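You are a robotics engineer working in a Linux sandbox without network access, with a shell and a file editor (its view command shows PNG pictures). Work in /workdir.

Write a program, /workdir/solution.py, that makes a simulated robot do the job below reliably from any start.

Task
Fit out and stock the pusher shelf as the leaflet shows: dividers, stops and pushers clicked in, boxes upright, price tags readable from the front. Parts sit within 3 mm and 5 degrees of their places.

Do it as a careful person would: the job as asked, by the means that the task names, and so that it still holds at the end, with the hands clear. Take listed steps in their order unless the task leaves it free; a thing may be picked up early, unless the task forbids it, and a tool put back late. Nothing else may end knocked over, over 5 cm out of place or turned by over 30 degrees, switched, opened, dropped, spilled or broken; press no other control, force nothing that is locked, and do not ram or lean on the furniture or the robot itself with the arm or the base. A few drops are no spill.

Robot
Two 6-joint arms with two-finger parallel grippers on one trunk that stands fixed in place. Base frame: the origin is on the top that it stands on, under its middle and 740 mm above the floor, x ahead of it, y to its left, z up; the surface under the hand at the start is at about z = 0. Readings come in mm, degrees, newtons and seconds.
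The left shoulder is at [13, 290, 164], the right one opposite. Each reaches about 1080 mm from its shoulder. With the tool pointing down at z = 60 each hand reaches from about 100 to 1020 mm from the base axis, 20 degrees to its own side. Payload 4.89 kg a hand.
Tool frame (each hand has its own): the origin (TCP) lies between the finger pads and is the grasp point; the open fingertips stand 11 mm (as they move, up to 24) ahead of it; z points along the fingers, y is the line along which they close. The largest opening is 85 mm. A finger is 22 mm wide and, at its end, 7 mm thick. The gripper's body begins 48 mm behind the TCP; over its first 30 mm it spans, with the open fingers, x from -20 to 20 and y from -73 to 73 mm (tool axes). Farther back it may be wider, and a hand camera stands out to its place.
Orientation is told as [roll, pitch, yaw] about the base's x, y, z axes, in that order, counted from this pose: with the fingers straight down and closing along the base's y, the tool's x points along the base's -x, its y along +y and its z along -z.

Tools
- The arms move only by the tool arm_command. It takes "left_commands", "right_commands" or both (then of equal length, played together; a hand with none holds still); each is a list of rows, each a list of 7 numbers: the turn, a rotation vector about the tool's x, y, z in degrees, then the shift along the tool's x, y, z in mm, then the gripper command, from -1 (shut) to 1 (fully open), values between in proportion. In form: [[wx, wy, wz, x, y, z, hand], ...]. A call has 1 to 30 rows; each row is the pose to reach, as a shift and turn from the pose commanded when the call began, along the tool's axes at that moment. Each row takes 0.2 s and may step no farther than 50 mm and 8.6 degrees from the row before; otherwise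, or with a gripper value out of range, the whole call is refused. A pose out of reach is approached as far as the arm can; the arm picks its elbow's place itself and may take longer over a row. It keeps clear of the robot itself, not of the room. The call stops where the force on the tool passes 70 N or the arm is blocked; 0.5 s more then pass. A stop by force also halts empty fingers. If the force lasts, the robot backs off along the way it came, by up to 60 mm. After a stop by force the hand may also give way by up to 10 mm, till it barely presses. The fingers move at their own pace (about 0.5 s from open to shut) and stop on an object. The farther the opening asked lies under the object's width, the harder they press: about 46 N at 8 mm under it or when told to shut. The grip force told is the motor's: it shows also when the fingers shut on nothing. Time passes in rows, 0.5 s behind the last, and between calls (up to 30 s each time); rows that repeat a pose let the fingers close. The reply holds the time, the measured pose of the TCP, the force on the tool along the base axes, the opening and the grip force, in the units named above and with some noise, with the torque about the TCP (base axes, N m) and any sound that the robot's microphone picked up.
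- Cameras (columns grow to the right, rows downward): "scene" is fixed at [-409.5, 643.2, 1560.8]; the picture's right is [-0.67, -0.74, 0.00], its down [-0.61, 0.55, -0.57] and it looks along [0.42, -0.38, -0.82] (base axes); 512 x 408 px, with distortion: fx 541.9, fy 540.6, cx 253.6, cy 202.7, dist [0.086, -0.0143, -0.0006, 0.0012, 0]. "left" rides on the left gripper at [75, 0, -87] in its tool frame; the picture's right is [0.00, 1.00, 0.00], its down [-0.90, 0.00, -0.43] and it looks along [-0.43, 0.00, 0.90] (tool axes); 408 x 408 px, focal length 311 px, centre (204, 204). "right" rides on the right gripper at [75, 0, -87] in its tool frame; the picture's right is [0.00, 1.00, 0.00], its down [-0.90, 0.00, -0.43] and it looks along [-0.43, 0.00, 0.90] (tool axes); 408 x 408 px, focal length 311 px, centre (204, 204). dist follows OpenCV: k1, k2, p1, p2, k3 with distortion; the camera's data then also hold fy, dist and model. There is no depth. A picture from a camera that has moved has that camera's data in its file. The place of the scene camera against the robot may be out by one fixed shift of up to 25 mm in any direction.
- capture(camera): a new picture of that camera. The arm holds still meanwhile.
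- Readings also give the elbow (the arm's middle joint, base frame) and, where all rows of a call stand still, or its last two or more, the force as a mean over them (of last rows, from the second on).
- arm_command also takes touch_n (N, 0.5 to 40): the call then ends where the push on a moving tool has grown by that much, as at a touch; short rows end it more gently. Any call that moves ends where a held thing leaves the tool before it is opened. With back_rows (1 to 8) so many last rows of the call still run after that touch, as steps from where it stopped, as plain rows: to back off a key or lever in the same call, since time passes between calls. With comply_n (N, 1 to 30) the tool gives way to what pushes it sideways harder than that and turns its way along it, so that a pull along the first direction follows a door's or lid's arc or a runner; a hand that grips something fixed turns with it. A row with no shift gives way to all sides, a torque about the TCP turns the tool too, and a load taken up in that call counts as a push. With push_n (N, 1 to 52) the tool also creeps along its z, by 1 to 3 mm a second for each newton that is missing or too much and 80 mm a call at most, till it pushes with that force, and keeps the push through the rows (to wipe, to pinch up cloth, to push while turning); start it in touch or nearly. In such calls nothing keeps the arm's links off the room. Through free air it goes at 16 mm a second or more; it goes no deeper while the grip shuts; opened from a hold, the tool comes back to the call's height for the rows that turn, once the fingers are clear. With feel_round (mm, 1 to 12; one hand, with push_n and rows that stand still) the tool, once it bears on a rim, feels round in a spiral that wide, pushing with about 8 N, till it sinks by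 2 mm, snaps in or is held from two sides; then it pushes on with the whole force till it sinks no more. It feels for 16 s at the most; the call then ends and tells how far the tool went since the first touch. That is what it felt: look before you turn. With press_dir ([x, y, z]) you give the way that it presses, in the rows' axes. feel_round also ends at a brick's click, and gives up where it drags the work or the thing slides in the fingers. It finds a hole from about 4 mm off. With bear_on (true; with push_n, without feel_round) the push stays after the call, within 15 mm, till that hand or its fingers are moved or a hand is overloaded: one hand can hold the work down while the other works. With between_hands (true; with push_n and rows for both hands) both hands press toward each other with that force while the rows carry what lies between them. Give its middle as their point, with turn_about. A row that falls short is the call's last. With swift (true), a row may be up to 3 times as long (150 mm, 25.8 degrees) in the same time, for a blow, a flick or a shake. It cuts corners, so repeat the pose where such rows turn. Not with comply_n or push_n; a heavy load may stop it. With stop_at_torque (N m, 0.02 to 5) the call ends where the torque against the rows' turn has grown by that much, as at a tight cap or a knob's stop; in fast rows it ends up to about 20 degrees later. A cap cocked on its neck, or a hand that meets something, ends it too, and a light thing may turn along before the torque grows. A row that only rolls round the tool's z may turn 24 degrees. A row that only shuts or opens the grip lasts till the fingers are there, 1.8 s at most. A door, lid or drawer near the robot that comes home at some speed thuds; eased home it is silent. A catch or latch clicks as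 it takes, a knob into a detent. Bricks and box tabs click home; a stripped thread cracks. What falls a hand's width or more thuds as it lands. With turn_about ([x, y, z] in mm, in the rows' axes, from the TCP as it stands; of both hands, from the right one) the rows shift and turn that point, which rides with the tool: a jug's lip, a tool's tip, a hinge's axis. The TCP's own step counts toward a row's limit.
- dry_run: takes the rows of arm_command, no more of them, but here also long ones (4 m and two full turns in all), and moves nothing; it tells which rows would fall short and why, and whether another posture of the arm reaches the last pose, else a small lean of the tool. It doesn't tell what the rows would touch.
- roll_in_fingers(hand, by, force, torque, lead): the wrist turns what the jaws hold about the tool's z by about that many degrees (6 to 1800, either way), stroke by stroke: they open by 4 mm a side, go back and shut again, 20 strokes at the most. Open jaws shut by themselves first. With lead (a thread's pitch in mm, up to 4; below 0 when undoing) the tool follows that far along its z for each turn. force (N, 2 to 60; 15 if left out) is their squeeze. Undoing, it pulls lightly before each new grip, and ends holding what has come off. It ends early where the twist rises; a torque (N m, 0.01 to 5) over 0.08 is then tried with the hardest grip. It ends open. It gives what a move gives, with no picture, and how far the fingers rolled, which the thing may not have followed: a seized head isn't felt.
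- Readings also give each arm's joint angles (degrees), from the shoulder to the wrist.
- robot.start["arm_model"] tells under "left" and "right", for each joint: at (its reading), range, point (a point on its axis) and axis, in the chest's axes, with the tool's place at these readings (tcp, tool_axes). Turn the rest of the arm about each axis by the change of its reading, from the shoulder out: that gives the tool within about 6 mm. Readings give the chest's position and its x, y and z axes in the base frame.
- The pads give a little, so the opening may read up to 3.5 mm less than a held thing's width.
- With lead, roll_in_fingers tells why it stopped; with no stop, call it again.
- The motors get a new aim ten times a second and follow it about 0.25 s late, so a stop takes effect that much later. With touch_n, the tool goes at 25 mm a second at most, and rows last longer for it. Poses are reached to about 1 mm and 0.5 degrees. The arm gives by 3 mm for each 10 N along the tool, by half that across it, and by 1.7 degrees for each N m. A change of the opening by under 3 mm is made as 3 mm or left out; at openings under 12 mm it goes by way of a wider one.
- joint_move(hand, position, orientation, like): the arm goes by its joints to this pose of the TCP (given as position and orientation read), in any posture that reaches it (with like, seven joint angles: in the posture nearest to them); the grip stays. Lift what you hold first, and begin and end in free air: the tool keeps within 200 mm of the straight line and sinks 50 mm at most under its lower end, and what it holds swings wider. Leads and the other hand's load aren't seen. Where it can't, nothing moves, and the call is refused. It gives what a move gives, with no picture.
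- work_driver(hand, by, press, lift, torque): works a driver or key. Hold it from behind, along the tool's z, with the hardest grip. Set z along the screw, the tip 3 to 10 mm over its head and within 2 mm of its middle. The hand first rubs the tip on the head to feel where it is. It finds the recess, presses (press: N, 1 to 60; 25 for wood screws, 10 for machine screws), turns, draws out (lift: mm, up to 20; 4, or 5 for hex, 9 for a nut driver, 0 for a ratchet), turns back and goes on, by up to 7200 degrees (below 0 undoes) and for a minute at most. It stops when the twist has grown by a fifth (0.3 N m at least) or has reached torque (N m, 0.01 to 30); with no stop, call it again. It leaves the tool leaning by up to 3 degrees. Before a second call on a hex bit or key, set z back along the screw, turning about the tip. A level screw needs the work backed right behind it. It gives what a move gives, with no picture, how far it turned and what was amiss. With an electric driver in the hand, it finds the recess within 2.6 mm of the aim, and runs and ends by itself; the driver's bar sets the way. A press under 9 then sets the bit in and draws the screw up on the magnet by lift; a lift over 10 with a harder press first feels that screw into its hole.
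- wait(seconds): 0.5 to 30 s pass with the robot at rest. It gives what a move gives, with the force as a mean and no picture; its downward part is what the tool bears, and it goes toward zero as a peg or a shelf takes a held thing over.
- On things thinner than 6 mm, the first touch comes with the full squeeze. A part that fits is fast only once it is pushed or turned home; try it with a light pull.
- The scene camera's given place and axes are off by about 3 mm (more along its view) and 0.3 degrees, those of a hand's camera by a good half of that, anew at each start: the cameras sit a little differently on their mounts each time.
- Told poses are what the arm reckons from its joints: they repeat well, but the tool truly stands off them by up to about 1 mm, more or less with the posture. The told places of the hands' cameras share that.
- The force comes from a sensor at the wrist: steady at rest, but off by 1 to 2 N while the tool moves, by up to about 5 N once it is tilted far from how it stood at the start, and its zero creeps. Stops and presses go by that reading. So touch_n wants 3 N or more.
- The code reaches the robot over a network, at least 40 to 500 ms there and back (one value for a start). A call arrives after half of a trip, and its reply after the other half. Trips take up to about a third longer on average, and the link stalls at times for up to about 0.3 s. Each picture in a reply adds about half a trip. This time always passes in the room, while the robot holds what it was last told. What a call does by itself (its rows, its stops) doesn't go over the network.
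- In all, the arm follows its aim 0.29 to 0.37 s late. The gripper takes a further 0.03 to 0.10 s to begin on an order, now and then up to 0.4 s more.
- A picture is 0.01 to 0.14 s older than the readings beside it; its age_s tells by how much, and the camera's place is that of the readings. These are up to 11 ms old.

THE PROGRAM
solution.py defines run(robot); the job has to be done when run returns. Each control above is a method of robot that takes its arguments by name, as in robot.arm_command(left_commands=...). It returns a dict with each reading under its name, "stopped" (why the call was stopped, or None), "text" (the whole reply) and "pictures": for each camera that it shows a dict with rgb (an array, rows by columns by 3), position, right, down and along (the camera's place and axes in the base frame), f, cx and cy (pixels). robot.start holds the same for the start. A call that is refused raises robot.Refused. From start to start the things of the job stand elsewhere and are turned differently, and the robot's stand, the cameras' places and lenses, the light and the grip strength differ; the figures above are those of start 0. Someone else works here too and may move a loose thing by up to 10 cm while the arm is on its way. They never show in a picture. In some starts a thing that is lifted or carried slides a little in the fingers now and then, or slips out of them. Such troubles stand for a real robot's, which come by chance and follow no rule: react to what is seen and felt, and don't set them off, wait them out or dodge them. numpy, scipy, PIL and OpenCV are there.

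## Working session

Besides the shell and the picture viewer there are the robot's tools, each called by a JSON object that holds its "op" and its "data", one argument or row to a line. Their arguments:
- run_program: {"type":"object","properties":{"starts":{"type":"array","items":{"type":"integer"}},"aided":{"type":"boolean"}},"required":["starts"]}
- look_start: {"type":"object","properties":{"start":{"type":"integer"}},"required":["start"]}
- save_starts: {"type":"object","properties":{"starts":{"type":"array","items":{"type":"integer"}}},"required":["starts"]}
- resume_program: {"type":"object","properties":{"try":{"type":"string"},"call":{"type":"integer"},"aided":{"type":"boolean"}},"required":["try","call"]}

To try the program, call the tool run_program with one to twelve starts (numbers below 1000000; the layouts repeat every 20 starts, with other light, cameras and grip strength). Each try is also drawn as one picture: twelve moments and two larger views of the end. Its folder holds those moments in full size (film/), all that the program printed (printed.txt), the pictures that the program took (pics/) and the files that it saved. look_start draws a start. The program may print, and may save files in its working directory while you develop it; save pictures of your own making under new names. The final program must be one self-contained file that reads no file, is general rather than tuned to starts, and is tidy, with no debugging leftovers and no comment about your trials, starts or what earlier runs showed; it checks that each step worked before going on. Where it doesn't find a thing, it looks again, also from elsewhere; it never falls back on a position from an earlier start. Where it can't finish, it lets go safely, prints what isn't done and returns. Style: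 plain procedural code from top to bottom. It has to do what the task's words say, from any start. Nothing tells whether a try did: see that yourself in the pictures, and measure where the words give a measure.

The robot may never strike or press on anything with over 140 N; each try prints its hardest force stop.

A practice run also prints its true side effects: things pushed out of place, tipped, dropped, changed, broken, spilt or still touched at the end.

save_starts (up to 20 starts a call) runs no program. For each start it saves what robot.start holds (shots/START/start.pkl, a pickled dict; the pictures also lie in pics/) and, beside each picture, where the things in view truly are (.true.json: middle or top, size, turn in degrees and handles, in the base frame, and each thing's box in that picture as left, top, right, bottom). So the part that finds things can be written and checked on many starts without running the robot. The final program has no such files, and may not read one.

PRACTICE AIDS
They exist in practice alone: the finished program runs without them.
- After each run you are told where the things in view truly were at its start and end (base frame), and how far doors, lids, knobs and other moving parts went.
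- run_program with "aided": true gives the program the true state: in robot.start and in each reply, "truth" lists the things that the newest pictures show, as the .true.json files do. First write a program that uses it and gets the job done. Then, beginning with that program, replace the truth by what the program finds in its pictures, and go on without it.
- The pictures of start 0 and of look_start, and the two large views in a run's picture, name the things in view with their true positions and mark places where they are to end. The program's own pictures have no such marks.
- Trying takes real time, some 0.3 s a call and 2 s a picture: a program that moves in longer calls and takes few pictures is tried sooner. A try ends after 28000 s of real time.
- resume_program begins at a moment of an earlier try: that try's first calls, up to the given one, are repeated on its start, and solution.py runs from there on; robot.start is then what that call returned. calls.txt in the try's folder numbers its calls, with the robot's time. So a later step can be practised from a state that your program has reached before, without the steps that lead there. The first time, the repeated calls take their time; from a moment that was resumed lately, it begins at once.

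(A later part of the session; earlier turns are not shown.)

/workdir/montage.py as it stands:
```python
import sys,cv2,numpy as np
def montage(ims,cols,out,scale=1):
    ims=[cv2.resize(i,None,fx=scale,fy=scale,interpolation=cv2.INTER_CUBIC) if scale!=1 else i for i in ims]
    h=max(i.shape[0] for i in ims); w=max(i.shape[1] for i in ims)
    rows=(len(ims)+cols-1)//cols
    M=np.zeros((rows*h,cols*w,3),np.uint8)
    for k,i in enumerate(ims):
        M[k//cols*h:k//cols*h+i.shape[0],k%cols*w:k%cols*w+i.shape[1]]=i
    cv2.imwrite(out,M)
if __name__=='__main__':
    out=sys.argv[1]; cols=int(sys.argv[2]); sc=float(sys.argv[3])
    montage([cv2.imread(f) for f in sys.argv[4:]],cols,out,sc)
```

```bash
cat /tmp/o1 /tmp/o2 | grep -v "box.*direct" | sed 's/  */ /g'
```

```text
layout 0
 red tag (254.6,-479.3,8.0) yaw 28.4 tilt 0 STAGE r w52 o64 tilt 22->22 tip[-3 0 5] way1 c5.1 3.4
 orange stop (163.6,337.1,18.0) yaw -117.2 tilt 0 direct l w4.2 o16.2 tilt 23->23 tip[ 0 -1 23] way2 c9.1 1.3
 black pusher (232.9,345.2,18.0) yaw 119.3 tilt 90 STAGE l w18 o30 tilt 30->60 tip[-4 0 21] way1 c5.9 1.6
 time 42
layout 2
 orange stop (152.4,510.9,18.0) yaw -88.8 tilt 0 STAGE l w4.2 o11.2 tilt 30->30 tip[ 0 -1 24] way1 c6.1 2.5
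 blue box (166.4,-296.0,45.0) yaw 11.4 tilt 0 STAGE r w30 o42 tilt 23->22 tip[ 0 -3 54] way1 c3.8 11.1
 time 52
layout 3
 red tag (220.8,-452.0,8.0) yaw 23.5 tilt 0 STAGE r w52 o64 tilt 30->30 tip[-2 0 7] way1 c5.8 2.6
 orange stop (540.7,272.5,5.6) yaw 110.5 tilt 101 STAGE l w46 o58 tilt 4->4 tip[ 4 0 11] way1 c4.3 2.6
 orange stop (360.0,230.0,5.6) yaw -150.0 tilt 101 STAGE l w46 o58 tilt 4->4 tip[ 4 0 11] way1 c4.3 5.6
 orange stop (360.0,230.0,5.6) yaw -150.0 tilt 101 STAGE l w46 o58 tilt 4->4 tip[ 4 0 11] way1 c4.3 8.5
 orange stop (360.0,230.0,5.6) yaw -150.0 tilt 101 STAGE l w46 o58 tilt 4->4 tip[ 4 0 11] way1 c4.3 11.4
 black pusher (180.1,335.0,33.0) yaw -12.4 tilt 0 direct l w18 o30 tilt 23->22 tip[ 2 0 21] way1 c7.9 2.5
 time 49
layout 4
 red tag (240.9,-363.5,8.0) yaw 145.2 tilt 0 STAGE NONE 1.8
 orange stop (165.9,476.9,18.0) yaw 80.7 tilt 0 STAGE l w4.2 o11.2 tilt 45->45 tip[ 0 1 24] way1 c7.5 1.7
 blue box (310.8,-376.3,45.0) yaw -14.2 tilt 0 STAGE r w30 o42 tilt 0->0 tip[ 0 0 56] way1 c3.2 16.6
 black pusher (195.2,419.8,33.0) yaw 9.1 tilt 0 direct l w18 o30 tilt 23->22 tip[ 2 0 21] way1 c8.2 2.3
 time 59
layout 5
 red tag (178.8,-385.0,8.0) yaw -101.7 tilt 0 STAGE NONE 2.2
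 orange stop (220.2,448.5,5.6) yaw 97.7 tilt 101 STAGE NONE 1.8
 orange stop (283.9,453.7,5.6) yaw 0.6 tilt 101 STAGE NONE 0.9
 blue box (437.0,-409.5,45.0) yaw -177.8 tilt 0 STAGE r w30 o42 tilt 0->0 tip[ 0 0 56] way1 c3.3 30.4
 black pusher (223.6,355.7,18.0) yaw -75.1 tilt 90 STAGE NONE 0.9
 time 61
layout 6
 red tag (159.3,-341.7,8.0) yaw -81.3 tilt 0 STAGE r w30 o42 tilt 38->38 tip[ 0 -1 10] way2 c10.1 1.6
 black pusher (177.1,391.1,33.0) yaw -45.1 tilt 0 STAGE l w18 o30 tilt 30->30 tip[ 2 0 21] way1 c5.4 4.7
 time 43
layout 7
 white divider (330.8,138.8,5.2) yaw 96.1 tilt 98 handover l w7 o19 tilt 8->45 tip[-55 -4 4] way1 c5.8 0.3
 red tag (182.0,-495.1,8.0) yaw -9.9 tilt 0 STAGE r w52 o64 tilt 30->30 tip[-2 0 7] way1 c6.4 1.7
 green tag (237.7,-430.9,8.0) yaw -4.7 tilt 0 STAGE NONE 2.1
 orange stop (496.9,284.2,5.6) yaw -118.7 tilt 101 STAGE l w46 o58 tilt 4->4 tip[ 4 0 11] way1 c4.4 4.2
 orange stop (380.0,390.0,5.6) yaw -150.0 tilt 101 STAGE l w46 o58 tilt 4->4 tip[ 4 0 11] way1 c4.4 7.7
 orange stop (380.0,390.0,5.6) yaw -150.0 tilt 101 STAGE l w46 o58 tilt 4->4 tip[ 4 0 11] way1 c4.4 11.2
 orange stop (380.0,390.0,5.6) yaw -150.0 tilt 101 STAGE l w46 o58 tilt 4->4 tip[ 4 0 11] way1 c4.4 14.5
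 orange stop (200.8,309.9,5.6) yaw -83.6 tilt 101 STAGE NONE 0.8
 black pusher (134.2,265.8,33.0) yaw 1.5 tilt 0 STAGE l w3.5 o15.5 tilt 15->15 tip[-16 4 41] way1 c4.1 4.8
 time 60
layout 8
 white divider (140.8,145.8,5.2) yaw 121.4 tilt 98 handover l w7 o19 tilt 8->45 tip[-55 -4 4] way1 c5.8 0.2
 red tag (160.4,-349.3,8.0) yaw -23.1 tilt 0 STAGE r w30 o42 tilt 38->38 tip[ 0 -1 10] way1 c7.2 2.0
 green tag (186.9,-429.9,8.0) yaw 15.9 tilt 0 STAGE NONE 2.4
 orange stop (158.5,276.4,5.6) yaw 142.4 tilt 101 STAGE NONE 0.9
 blue box (309.7,-502.4,45.0) yaw -84.4 tilt 0 STAGE r w30 o42 tilt 0->0 tip[ 0 0 56] way1 c3.7 21.4
 blue box (360.0,-470.0,45.0) yaw 180.0 tilt 0 STAGE r w30 o42 tilt 0->0 tip[ 0 0 56] way1 c3.7 45.5
 blue box (360.0,-470.0,45.0) yaw 180.0 tilt 0 STAGE r w30 o42 tilt 0->0 tip[ 0 0 56] way1 c3.7 70.7
 blue box (360.0,-470.0,45.0) yaw 180.0 tilt 0 STAGE r w30 o42 tilt 0->0 tip[ 0 0 56] way1 c3.7 94.2
 time 125
layout 9
 green tag (129.7,-265.6,8.0) yaw -58.9 tilt 0 STAGE r w30 o42 tilt 30->30 tip[ 0 -2 7] way1 c5.3 2.1
 orange stop (225.4,539.0,5.6) yaw 121.9 tilt 101 STAGE NONE 0.7
 black pusher (204.0,360.6,33.0) yaw -87.1 tilt 0 STAGE l w3.5 o15.5 tilt 23->23 tip[-16 -6 41] way1 c4.6 4.7
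 time 44
layout 10
 red tag (182.6,-461.9,8.0) yaw -4.3 tilt 0 STAGE r w52 o64 tilt 30->30 tip[-2 0 7] way1 c5.8 2.1
 green tag (282.8,-396.4,8.0) yaw 64.5 tilt 0 direct r w52 o64 tilt 15->15 tip[ 0 0 10] way1 c9.1 0.4
 orange stop (321.1,461.6,5.6) yaw 64.9 tilt 101 STAGE l w46 o58 tilt 4->4 tip[ 4 0 11] way1 c4.3 1.6
 orange stop (350.0,230.0,5.6) yaw -150.0 tilt 101 STAGE l w46 o58 tilt 4->4 tip[ 4 0 11] way1 c4.3 4.0
 orange stop (350.0,230.0,5.6) yaw -150.0 tilt 101 STAGE l w46 o58 tilt 4->4 tip[ 4 0 11] way1 c4.3 6.5
 orange stop (350.0,230.0,5.6) yaw -150.0 tilt 101 STAGE l w46 o58 tilt 4->4 tip[ 4 0 11] way1 c4.3 9.0
 black pusher (123.0,312.4,33.0) yaw 32.4 tilt 0 STAGE l w3.5 o15.5 tilt 30->30 tip[-16 4 49] way1 c5.0 5.1
 time 49
layout 11
 red tag (227.6,-384.1,8.0) yaw 13.1 tilt 0 STAGE r w30 o42 tilt 60->30 tip[ 0 -1 11] way1 c7.8 2.6
 red tag (360.0,-490.0,26.0) yaw 30.0 tilt 90 STAGE r w30 o42 tilt 37->52 tip[ 0 -1 10] way1 c6.6 4.0
 orange stop (182.2,515.9,18.0) yaw -110.9 tilt 0 STAGE l w46 o58 tilt 23->23 tip[2 0 6] way1 c5.2 2.7
 black pusher (225.3,435.2,18.0) yaw 152.4 tilt 90 STAGE l w18 o30 tilt 30->60 tip[-4 0 21] way1 c5.9 1.8
 time 52
layout 12
 red tag (150.2,-339.7,8.0) yaw 20.0 tilt 0 STAGE r w52 o64 tilt 38->38 tip[-2 0 9] way2 c7.5 1.8
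 green tag (132.3,-258.9,8.0) yaw 16.9 tilt 0 STAGE r w30 o42 tilt 22->23 tip[ 0 0 10] way1 c5.4 2.1
 orange stop (211.0,421.7,18.0) yaw -62.5 tilt 0 direct l w4.2 o16.2 tilt 23->23 tip[ 0 0 24] way1 c7.1 1.1
 blue box (285.1,-457.2,45.0) yaw 164.1 tilt 0 STAGE r w30 o42 tilt 0->0 tip[ 0 0 56] way1 c3.4 23.9
 black pusher (133.1,271.2,33.0) yaw -23.7 tilt 0 STAGE l w3.5 o15.5 tilt 22->22 tip[-16 4 46] way1 c4.5 5.4
 time 72
layout 13
 red tag (139.0,-263.9,8.0) yaw -7.9 tilt 0 STAGE r w30 o42 tilt 15->15 tip[ 0 0 10] way1 c6.2 1.6
 orange stop (318.2,540.6,5.6) yaw -105.7 tilt 101 STAGE l w46 o58 tilt 4->4 tip[ 4 0 11] way1 c4.2 1.9
 orange stop (340.0,310.0,5.6) yaw -150.0 tilt 101 STAGE l w46 o58 tilt 4->4 tip[ 4 0 11] way1 c4.2 3.9
 orange stop (340.0,310.0,5.6) yaw -150.0 tilt 101 STAGE l w46 o58 tilt 4->4 tip[ 4 0 11] way1 c4.2 5.9
 orange stop (340.0,310.0,5.6) yaw -150.0 tilt 101 STAGE l w46 o58 tilt 4->4 tip[ 4 0 11] way1 c4.2 7.8
 black pusher (416.7,438.0,18.0) yaw -177.3 tilt 90 STAGE l w18 o30 tilt 30->60 tip[-4 0 21] way1 c6.2 2.4
 black pusher (234.5,428.3,18.0) yaw -81.4 tilt 90 STAGE NONE 1.0
 time 44
layout 14
 red tag (211.9,-433.5,8.0) yaw -31.9 tilt 0 STAGE r w52 o64 tilt 22->22 tip[-1 0 9] way1 c5.8 1.3
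 green tag (186.3,-279.1,8.0) yaw 96.2 tilt 0 STAGE r w52 o64 tilt 23->22 tip[ 0 0 10] way1 c5.8 2.2
 orange stop (161.9,351.0,18.0) yaw 79.7 tilt 0 STAGE l w4.2 o16.2 tilt 30->30 tip[ 0 0 24] way2 c6.6 2.9
 black pusher (119.1,235.5,33.0) yaw 39.0 tilt 0 STAGE l w3.5 o15.5 tilt 8->8 tip[-16 2 40] way1 c4.1 6.7
 black pusher (392.6,346.3,18.0) yaw -170.8 tilt 90 STAGE l w18 o30 tilt 38->52 tip[-4 0 20] way1 c6.2 1.0
 time 44
layout 15
 white divider (389.9,223.1,5.2) yaw -109.2 tilt 98 handover l w7 o19 tilt 8->45 tip[-55 -4 4] way1 c5.8 0.3
 red tag (184.9,-424.7,8.0) yaw 175.7 tilt 0 STAGE r w52 o64 tilt 38->38 tip[ 1 0 10] way1 c6.8 2.0
 green tag (138.4,-307.1,8.0) yaw -6.1 tilt 0 STAGE r w30 o42 tilt 30->30 tip[ 0 -2 7] way1 c5.9 2.0
 orange stop (388.5,413.1,5.6) yaw -90.7 tilt 101 STAGE l w46 o58 tilt 4->4 tip[ 4 0 11] way1 c4.4 2.5
 orange stop (310.0,210.0,5.6) yaw -150.0 tilt 101 STAGE l w46 o58 tilt 4->4 tip[ 4 0 11] way1 c4.4 5.0
 orange stop (310.0,210.0,5.6) yaw -150.0 tilt 101 STAGE l w46 o58 tilt 4->4 tip[ 4 0 11] way1 c4.4 7.6
 orange stop (310.0,210.0,5.6) yaw -150.0 tilt 101 STAGE l w46 o58 tilt 4->4 tip[ 4 0 11] way1 c4.4 10.0
 blue box (429.3,-468.0,45.0) yaw 14.8 tilt 0 STAGE r w30 o42 tilt 0->0 tip[ 0 0 56] way1 c3.4 26.7
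 green box (286.6,-252.1,45.0) yaw -23.4 tilt 0 STAGE r w30 o42 tilt 0->0 tip[ 0 0 56] way1 c3.2 23.8
 black pusher (139.2,306.3,33.0) yaw -6.7 tilt 0 STAGE l w3.5 o15.5 tilt 30->30 tip[-16 5 46] way1 c5.2 6.9
 black pusher (360.8,351.6,18.0) yaw -164.9 tilt 90 STAGE l w18 o30 tilt 37->52 tip[-4 0 20] way1 c6.2 1.1
 time 100
layout 16
 orange stop (138.1,509.0,18.0) yaw -94.9 tilt 0 STAGE l w4.2 o16.2 tilt 38->38 tip[ 0 -1 24] way1 c6.4 4.4
 orange stop (233.9,464.4,5.6) yaw 34.0 tilt 101 STAGE NONE 0.9
 black pusher (208.7,378.4,18.0) yaw 82.8 tilt 90 STAGE l w18 o30 tilt 60->30 tip[-4 0 18] way1 c7.2 1.0
 time 39
layout 17
 red tag (205.8,-438.9,8.0) yaw -30.7 tilt 0 STAGE NONE 1.9
 green tag (183.3,-319.8,8.0) yaw -94.7 tilt 0 STAGE r w52 o64 tilt 30->30 tip[ 0 0 10] way1 c5.9 1.9
 orange stop (221.2,403.8,18.0) yaw -56.0 tilt 0 STAGE l w4.2 o16.2 tilt 38->38 tip[ 0 -6 17] way1 c5.3 2.6
 black pusher (221.8,342.8,33.0) yaw 15.9 tilt 0 STAGE l w3.5 o15.5 tilt 15->15 tip[-16 2 48] way1 c4.3 5.1
 time 50
layout 18
 green tag (213.7,-343.5,8.0) yaw -36.6 tilt 0 direct r w30 o42 tilt 15->15 tip[ 0 0 10] way1 c9.6 0.5
 orange stop (441.9,344.4,5.6) yaw -11.7 tilt 101 STAGE l w46 o58 tilt 4->4 tip[ 4 0 11] way1 c4.3 4.0
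 orange stop (380.0,350.0,5.6) yaw -150.0 tilt 101 STAGE l w46 o58 tilt 4->4 tip[ 4 0 11] way1 c4.3 7.9
 orange stop (380.0,350.0,5.6) yaw -150.0 tilt 101 STAGE l w46 o58 tilt 4->4 tip[ 4 0 11] way1 c4.3 11.9
 orange stop (380.0,350.0,5.6) yaw -150.0 tilt 101 STAGE l w46 o58 tilt 4->4 tip[ 4 0 11] way1 c4.3 15.7
 orange stop (236.9,468.6,5.6) yaw 136.0 tilt 101 STAGE l w46 o58 tilt 26->26 tip[ 1 0 11] way1 c6.1 0.9
 orange stop (380.0,350.0,5.6) yaw -150.0 tilt 101 STAGE l w46 o58 tilt 4->4 tip[ 4 0 11] way1 c4.3 3.8
 orange stop (380.0,350.0,5.6) yaw -150.0 tilt 101 STAGE l w46 o58 tilt 4->4 tip[ 4 0 11] way1 c4.3 6.6
 orange stop (380.0,350.0,5.6) yaw -150.0 tilt 101 STAGE l w46 o58 tilt 4->4 tip[ 4 0 11] way1 c4.3 9.6
 black pusher (175.5,316.2,18.0) yaw 106.7 tilt 90 STAGE l w18 o30 tilt 30->60 tip[-4 0 21] way1 c5.9 1.7
 time 56
layout 19
 white divider (334.3,213.5,5.2) yaw -76.7 tilt 98 handover l w7 o19 tilt 8->45 tip[-55 -4 4] way1 c5.8 0.3
 white divider (240.3,200.0,5.2) yaw -83.9 tilt 98 handover l w7 o19 tilt 8->45 tip[-55 -4 4] way1 c6.2 0.1
 green tag (116.4,-294.3,8.0) yaw 3.1 tilt 0 STAGE r w30 o42 tilt 30->30 tip[ 0 -2 7] way1 c5.9 2.1
 orange stop (202.6,377.5,18.0) yaw 92.8 tilt 0 direct l w4.2 o16.2 tilt 23->22 tip[ 0 4 16] way1 c7.5 0.8
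 black pusher (92.2,298.7,33.0) yaw -8.8 tilt 0 STAGE l w3.5 o15.5 tilt 30->30 tip[-16 0 54] way1 c5.3 4.2
 time 37
```

```bash
cd /workdir && python3 montage.py view/a.png 4 0.9 shots/{1,3,4,6,7,9,10,12,13,15,17,18}/pics/000_scene.png
```

```text
(no output)
```

View /workdir/view/a.png

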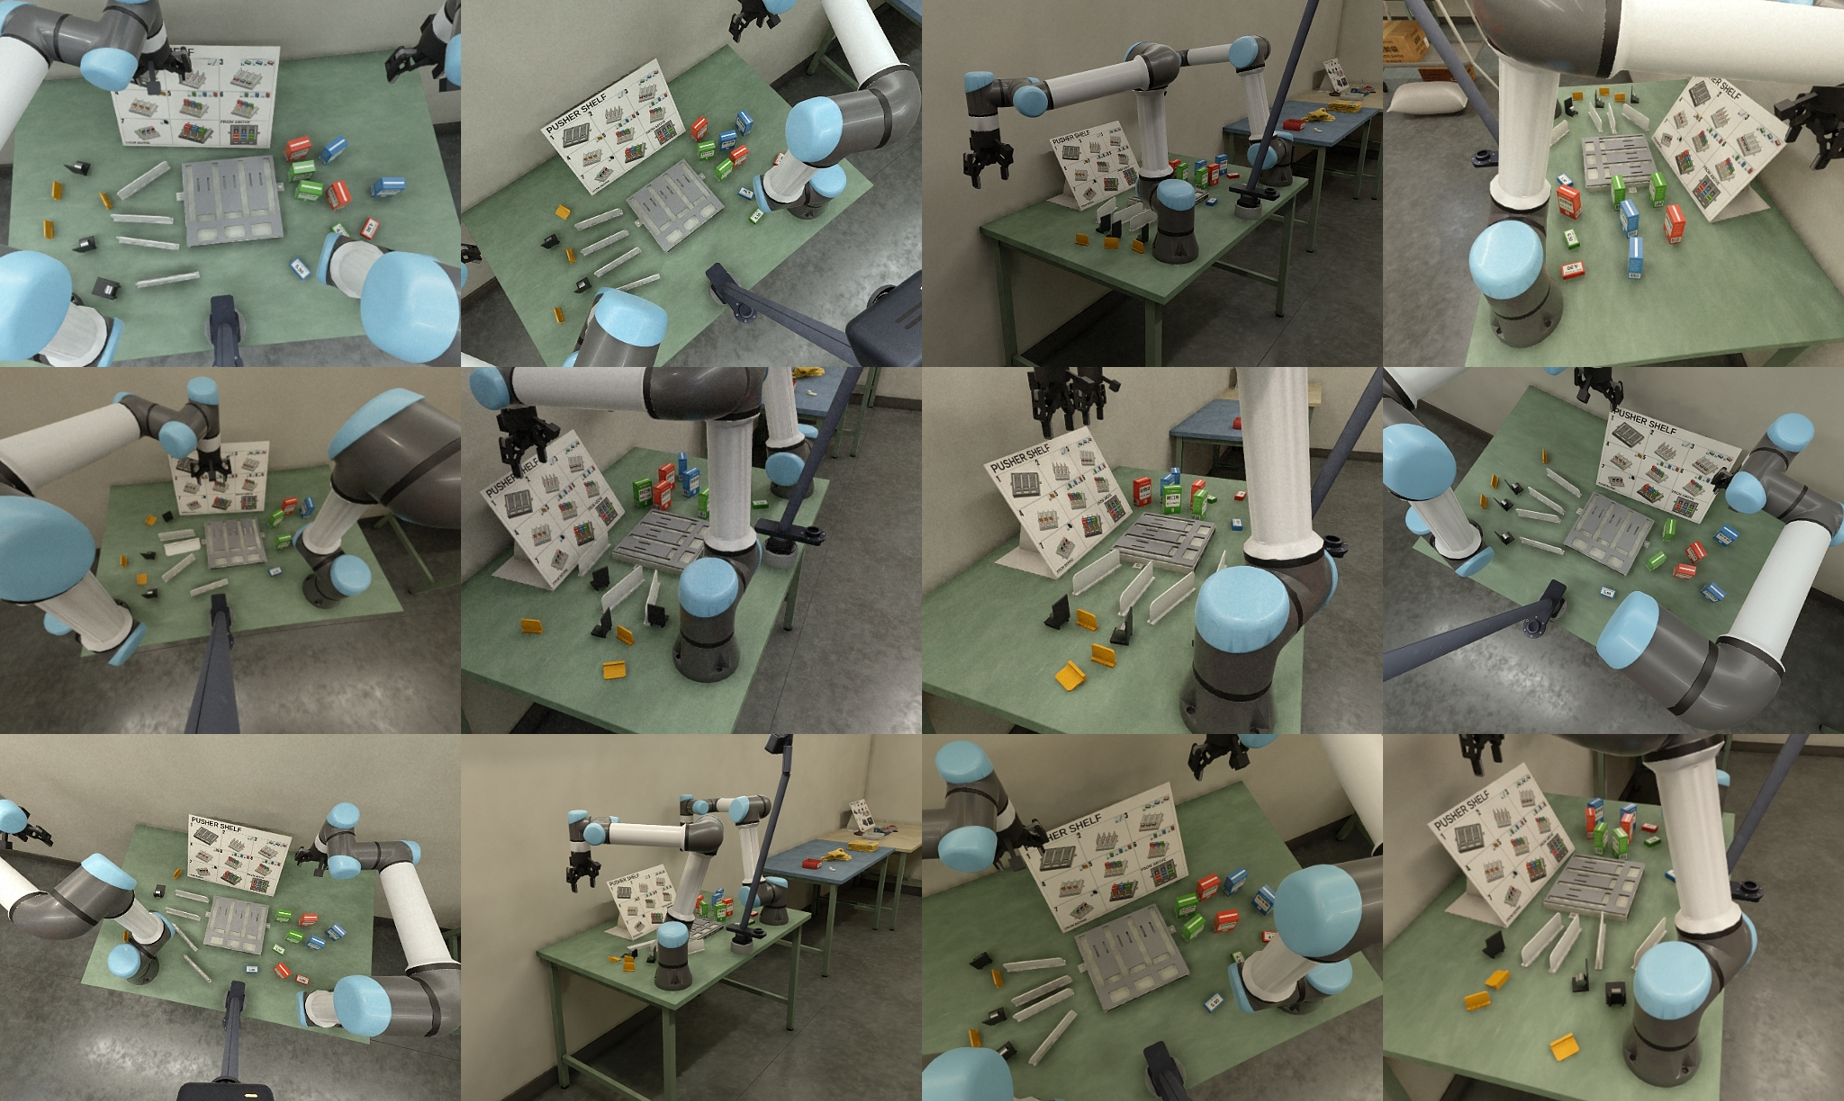

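```bash
cd /workdir && wc -l src/*.py && cat src/a_geometry.py src/b_shapes.py src/c_parts.py
```

```text
  108 src/a_geometry.py
  110 src/b_shapes.py
   62 src/c_parts.py
  432 src/d_vision.py
  241 src/e_motion.py
  137 src/f_plan.py
  401 src/g_job.py
 1491 total
import functools
import itertools

import cv2
import numpy as np
from scipy.optimize import least_squares
from scipy.spatial import ConvexHull
from scipy.spatial.transform import Rotation

HANDS = ("left", "right")
SIDE = {"left": 1.0, "right": -1.0}
UP = np.array([0.0, 0.0, 1.0])
inv = np.linalg.inv
norm = np.linalg.norm


def frame(position=(0, 0, 0), turn=(0, 0, 0)):
    """A pose from a position and a rotation vector."""
    pose = np.eye(4)
    pose[:3, :3] = Rotation.from_rotvec(np.array(turn, float), degrees=True).as_matrix()
    pose[:3, 3] = position
    return pose


def turn_of(pose):
    return Rotation.from_matrix(pose[:3, :3]).as_rotvec(degrees=True)


def apply(pose, points):
    return np.asarray(points, float) @ pose[:3, :3].T + pose[:3, 3]


def unit(vector):
    return vector / np.maximum(norm(vector, axis=-1, keepdims=True), 1e-9)


def between(a, b, share):
    pose = a @ frame(turn=share * turn_of(inv(a) @ b))
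    pose[:3, 3] = a[:3, 3] + share * (b[:3, 3] - a[:3, 3])
    return pose


def gap(a, b):
    return norm(a[:3, 3] - b[:3, 3]), norm(turn_of(inv(a) @ b))


TOOL_DOWN = frame(turn=(0, 180, 0))
CAMERA_MOUNT = frame((75, 0, -87), (0, -25.5, 0)) @ frame(turn=(0, 0, 90))
ARM_BASE = np.array([60.0, 420.0, 164.0])
UPPER_ARM, FOREARM, WRIST_ASIDE, WRIST_LINK, WRIST_TO_TCP = 425.0, 392.0, 134.0, 100.0, 242.0
JOINT_RANGE = np.array([[-165, 165], [-90, 107], [12, 161], [-60, 268], [15, 165], [-171, 171]])


def mirror(hand):
    return np.diag([1.0, -SIDE[hand], 1.0, 1.0])


def arm_chain(hand, joints):
    """The tool's pose and the arm's corner points for six joint angles."""
    pan, lift, elbow, pitch, swing, roll = joints
    base = frame(ARM_BASE * (1, -1, 1), (0, 0, pan))
    upper = base @ frame(turn=(0, lift, 0))
    fore = upper @ frame((0, 0, UPPER_ARM), (0, elbow, 0))
    wrist = fore @ frame((0, WRIST_ASIDE, FOREARM), (0, -pitch, 0))
    head = wrist @ frame((WRIST_LINK, 0, 0), (90 - swing, 0, 0))
    tool = head @ frame((0, 0, -WRIST_TO_TCP), (0, 0, -roll)) @ TOOL_DOWN
    flip = mirror(hand)
    return [flip @ link @ flip for link in (base, upper, fore, wrist, head, tool)]


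def arm_joints(hand, tool):
    """The joint angles that give this tool pose with the elbow up, or None."""
    tool = mirror(hand) @ tool @ mirror(hand)
    head = tool[:3, 3] - WRIST_TO_TCP * tool[:3, 2] - ARM_BASE * (1, -1, 1)
    if np.hypot(*head[:2]) < WRIST_ASIDE + 15:
        return None
    pan = np.arctan2(head[1], head[0]) - np.arcsin(WRIST_ASIDE / np.hypot(*head[:2]))
    out, aside = np.array([np.cos(pan), np.sin(pan), 0]), np.array([-np.sin(pan), np.cos(pan), 0])
    link = unit(np.cross(tool[:3, 2], aside))
    wrist = head - WRIST_LINK * link
    reach = np.hypot(wrist @ out, wrist[2])
    bend = (reach ** 2 - UPPER_ARM ** 2 - FOREARM ** 2) / (2 * UPPER_ARM * FOREARM)
    if abs(bend) > 1:
        return None
    elbow = np.arccos(bend)
    lift = np.arctan2(wrist @ out, wrist[2]) - np.arctan2(FOREARM * np.sin(elbow), UPPER_ARM + FOREARM * bend)
    pitch = lift + elbow + np.arctan2(link[2], link @ out)
    swing = np.arccos(tool[:3, 2] @ aside)
    roll = np.arctan2(link @ tool[:3, 1], -link @ tool[:3, 0])
    joints = np.degrees([pan, lift, elbow, pitch, swing, roll])
    joints[3] = (joints[3] + 76) % 360 - 76
    inside = (joints > JOINT_RANGE[:, 0]) & (joints < JOINT_RANGE[:, 1])
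    return joints if inside.all() else None


def tool_pose(reply, hand):
    pose = frame(reply[hand + "_position"])
    pose[:3, :3] = Rotation.from_euler("xyz", reply[hand + "_orientation"], degrees=True).as_matrix()
    return pose @ TOOL_DOWN


def camera_over(position, target, heading):
    """The tool pose that puts the hand camera at position, aimed at target, the fingers toward heading."""
    along = unit(np.subtract(target, position).astype(float))
    right = unit(np.cross(frame(turn=(0, 0, heading))[:3, 0], along))
    camera = frame(position)
    camera[:3, :3] = np.column_stack([right, np.cross(along, right), along])
    return camera @ inv(CAMERA_MOUNT)


# ---------------------------------------------------------------- shapes

def solid(corners):
    """A convex body: its corners, its face planes and its sharp edges."""
    corners = np.array(corners, float)
    hull = ConvexHull(corners)
    edges = []
    for face, others in enumerate(hull.neighbors):
        for other in others[others > face]:
            if hull.equations[face, :3] @ hull.equations[other, :3] < 0.999:
                ends = corners[np.intersect1d(hull.simplices[face], hull.simplices[other])]
                edges.append([*ends, hull.equations[face, :3], hull.equations[other, :3]])
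    return {"corners": corners, "planes": np.unique(hull.equations.round(4) + 0.0, axis=0), "edges": np.array(edges),
            "faces": corners[hull.simplices]}


def block(xs, ys, zs):
    return solid(list(itertools.product(xs, ys, zs)))


def prism(outline, axis, ends):
    return solid([np.insert(np.array(point, float), axis, end) for point in outline for end in ends])


def ring(centre, radius, count=12):
    angles = np.arange(count) * 2 * np.pi / count
    return np.column_stack([np.cos(angles), np.sin(angles)]) * radius + centre


def blade(half, low, high, radius):
    """The outline of a plate whose upper corners are rounded."""
    arc = ring((half - radius, high - radius), radius, 16)[:5]
    return [(side * x, z) for x, z in [(half, low), *arc] for side in (-1, 1)]


def skin(solids, step):
    """Points that cover the surfaces of these bodies, about one step apart."""
    points = []
    for a, b, c in np.concatenate([body["faces"] for body in solids]):
        count = int(max(norm(b - a), norm(c - a), norm(c - b)) / step * 1.5) + 1
        i, j = np.triu_indices(count + 1)
        points.append(a + np.outer(i / count, b - a) + np.outer(1 - j / count, c - a))
    points = np.concatenate(points)
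    return points[np.unique(np.round(points / step), axis=0, return_index=True)[1]]


def depth_in(solids, points):
    """How deep each point lies in the bodies; outside, about minus its distance."""
    return -np.min([(points @ body["planes"][:, :3].T + body["planes"][:, 3]).max(-1) for body in solids], axis=0)


def outline_marks(solids, step):
    """Points along the sharp edges, each with the edge's direction and the normals of its two faces."""
    marks = []
    for start, end, first, second in np.concatenate([body["edges"] for body in solids]):
        count = max(1, round(norm(end - start) / step))
        marks += [[start + (end - start) * (k + 0.5) / count, unit(end - start), first, second] for k in range(count)]
    return np.array(marks)


def fingertip(opening):
    """The finger's knuckle (y, z) and the z of its tip in the tool frame."""
    y = opening / 2 + 7.5
    z = np.sqrt(57.5 ** 2 - (y - 13.2) ** 2) - 77.5
    return np.array([y, z]), z + 44.5


@functools.cache
def hand_shape(opening):
    """The bodies of a hand in its tool frame, and points on them."""
    knuckle, tip = fingertip(opening)
    swing = 0.695 - np.arcsin((knuckle[0] - 13.2) / 57.5)
    heel, crank = knuckle + (18, -6.5), np.array([30.6 + 32 * np.cos(swing), 32 * np.sin(swing) - 84])
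    pad = opening / 2
    back = [(pad + 7, tip - 2.5), (pad + 10.2, tip - 6), (pad + 12, tip - 10), (pad + 14.2, tip - 20),
            (pad + 14.2, knuckle[1]), (pad + 7, knuckle[1])]
    fingers, links = [], []
    for side in ((1, 1), (-1, 1)):
        fingers += [block((-11, 11), (side[0] * pad, side[0] * (pad + 7.5)), (tip - 38, tip)), prism(np.multiply(back, side), 0, (-8.5, 8.5))]
        for a, b, half in ((knuckle, heel, 14), (knuckle, (13.2, -77.5), 19.5), (heel, crank, 14), (crank, (30.6, -84), 6)):
            links.append(prism(np.vstack([ring(a, 6.8, 8), ring(b, 6.8, 8)]) * side, 0, (-half, half)))
    body = [prism([(-16, -48), (16, -48), (-43, -80), (43, -80), (-36, -102), (36, -102)], 0, (-16, 16)),
            prism(ring((0, 0), 39), 2, (-100, -200)), block((-56, -30), (-17, 17), (-123, -82)),
            prism([(36, -126), (36, -114), (64, -93), (89, -82), (99, -107)], 1, (-16, 16))]
    return {"seen": fingers + links + body[:1], "points": np.vstack([skin(fingers, 2.5), skin(links, 5), skin(body, 7)])}


def arm_capsules(hand, joints):
    """An arm as capsules (start, end, radius), from its base to the gripper's body."""
    base, upper, fore, wrist, head, tool = arm_chain(hand, joints)
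    inward = -SIDE[hand] * base[:3, 1]
    shoulder, elbow = base[:3, 3], fore[:3, 3]
    return [(shoulder * (1, 1, 0), shoulder, 68), (shoulder, shoulder + 138 * inward, 62),
            (shoulder + 138 * inward, elbow + 138 * inward, 54), (elbow + 138 * inward, elbow, 60),
            (elbow, wrist[:3, 3] - WRIST_ASIDE * inward, 42), (wrist[:3, 3] - (WRIST_ASIDE + 15) * inward, wrist[:3, 3], 42),
            (apply(wrist, (-20, 0, 0)), head[:3, 3], 42), (apply(tool, (0, 0, -265)), apply(tool, (0, 0, -100)), 42)]


POST = (np.array([0.0, 0.0, 0.0]), np.array([0.0, 0.0, 150.0]), 50)


def room_to(capsules, points):
    """The smallest distance from the points to the capsules."""
    room = np.inf
    for start, end, radius in capsules:
        share = np.clip((points - start) @ (end - start) / ((end - start) @ (end - start)), 0, 1)
        room = min(room, norm(points - start - np.outer(share, end - start), axis=1).min() - radius)
    return room


# ---------------------------------------------------------------- the job's things
# A part's frame lies in the middle of its underside, with x toward the back of the shelf once it is in place.

UNKNOWN, TABLE, WHITE, BLACK, RED, ORANGE, GREEN, BLUE, MIXED = range(9)
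COLOUR_NAMES = {WHITE: "white", BLACK: "black", RED: "red", ORANGE: "orange", GREEN: "green", BLUE: "blue"}


def resting(solids, down):
    """The pose in which a part rests on z = 0 with about this side down."""
    planes = ConvexHull(np.vstack([body["corners"] for body in solids])).equations
    plane = planes[np.argmax(planes[:, :3] @ down)]
    return frame((0, 0, -plane[3]), Rotation.align_vectors([-UP], [plane[:3]])[0].as_rotvec(degrees=True))


def part(solids, downs, alike, twins, grips):
    """downs: the sides it can rest on. alike: half turns that keep its shape. twins: those that change nothing at all."""
    points = skin(solids, 1.5)
    probes, apart = [], np.full(len(points), np.inf)
    while len(probes) < 50:
        probes.append(points[apart.argmax()])
        apart = np.minimum(apart, norm(points - probes[-1], axis=1))
    middle = (points.min(0) + points.max(0)) / 2
    turns = {name: frame(middle) @ frame(turn=180 * axis) @ frame(-middle) for name, axis in zip("xyz", np.eye(3))}
    return {"solids": solids, "points": points, "probes": np.array(probes), "marks": outline_marks(solids, 3),
            "middle": middle, "rests": [resting(solids, down) for down in downs], "grips": grips,
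            "alike": [np.eye(4)] + [turns[name] for name in alike], "twins": [np.eye(4)] + [turns[name] for name in twins]}


# A grip is the axis along which the fingers close, the width there, and the points that may lie on the pads' middle line.
PARTS = {
    "divider": part([block((-80, 80), (-8, 8), (0, 7)), prism(blade(79.5, 7, 54, 13.5), 1, (-1.5, 1.5))],
                    [(0, 0, -1), (0, 1, 0.14)], "z", "z",
                    [(1, 3, [(x, 0, 44) for x in (0, -25, 25)]),
                     (2, 7, [(x, y, 3.5) for x in (-55, 55) for y in (-4.5, 4.5)])]),
    "stop": part([block((-8, 8), (-23, 23), (0, 7)), prism(blade(23, 7, 36, 6), 0, (-2.1, 2.1))],
                 [(0, 0, -1), (1, 0, 0.2), (0, 1, 0)], "z", "z",
                 [(0, 4.2, [(0, 0, 25)]), (1, 46, [(0, 0, 10), (0, 0, 15)])]),
    "pusher": part([block((-18, -14.5), (-21.7, 21.7), (6, 66)), block((-14.5, 18), (-19, 19), (6, 10)),
                    block((-18, 18), (11.7, 16.5), (0, 6)), block((-18, 18), (-16.5, -11.7), (0, 6)),
                    prism(ring((-2, 21.7), 12), 1, (-9, 9))],
                   [(0, 0, -1), (-1, 0, 0), (0.12, 1, 0), (0.12, -1, 0), (0.87, 0, 0.5)], "", "",
                   [(1, 18, [(-2, 0, 22), (2, 0, 22)]), (0, 3.5, [(-16.25, 0, 55)]), (1, 43.4, [(-16, 0, 50), (-16, 0, 25)])]),
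    "tag": part([block((-15, 15), (-26, 26), (0, 16))], [(0, 0, -1), (1, 0, 0), (0, 1, 0)], "xyz", "",
                [(0, 30, [(0, 0, 11)]), (1, 52, [(0, 0, 11)])]),
    "box": part([block((-15, 15), (-28, 28), (0, 90))], [(0, 0, -1), (1, 0, 0), (0, 1, 0)], "xyz", "z",
                [(1, 56, [(0, 0, 80), (0, 0, 60)]), (0, 30, [(0, 0, 80), (0, 0, 60)])]),
}
STOCK = ([("box", colour, 2) for colour in (RED, BLUE, GREEN)] + [("tag", colour, 1) for colour in (RED, BLUE, GREEN)]
         + [("stop", ORANGE, 3), ("pusher", BLACK, 3), ("divider", WHITE, 4)])

# The shelf's frame lies in the middle of its top, with x toward its back.
SHELF_TOP, POCKET_DEPTH, LANES, LANE_WALLS = 28.0, 6.0, (72.0, 0.0, -72.0), (108.0, 36.0, -36.0, -108.0)
SHELF = [block((-114, 114), (-126, 126), (-SHELF_TOP, 0)), block((12, 35), (-148, 148), (-SHELF_TOP, -19))]
POCKETS = ([(26, wall, 80.4, 8.4) for wall in LANE_WALLS] + [(-46, lane, 8.4, 23.4) for lane in LANES]
           + [(-91, lane, 15.4, 26.4) for lane in LANES] + [(47, lane + side, 18.4, 2.9) for lane in LANES for side in (-14, 14)])
LEAFLET = [prism([(-97, 0), (97, 0), (38, 265)], 1, (-210, 210))]

# All that the program knows while it runs. What it hasn't found yet stands nowhere.
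NOWHERE = frame((5000, 0, 0))
world = {}
```

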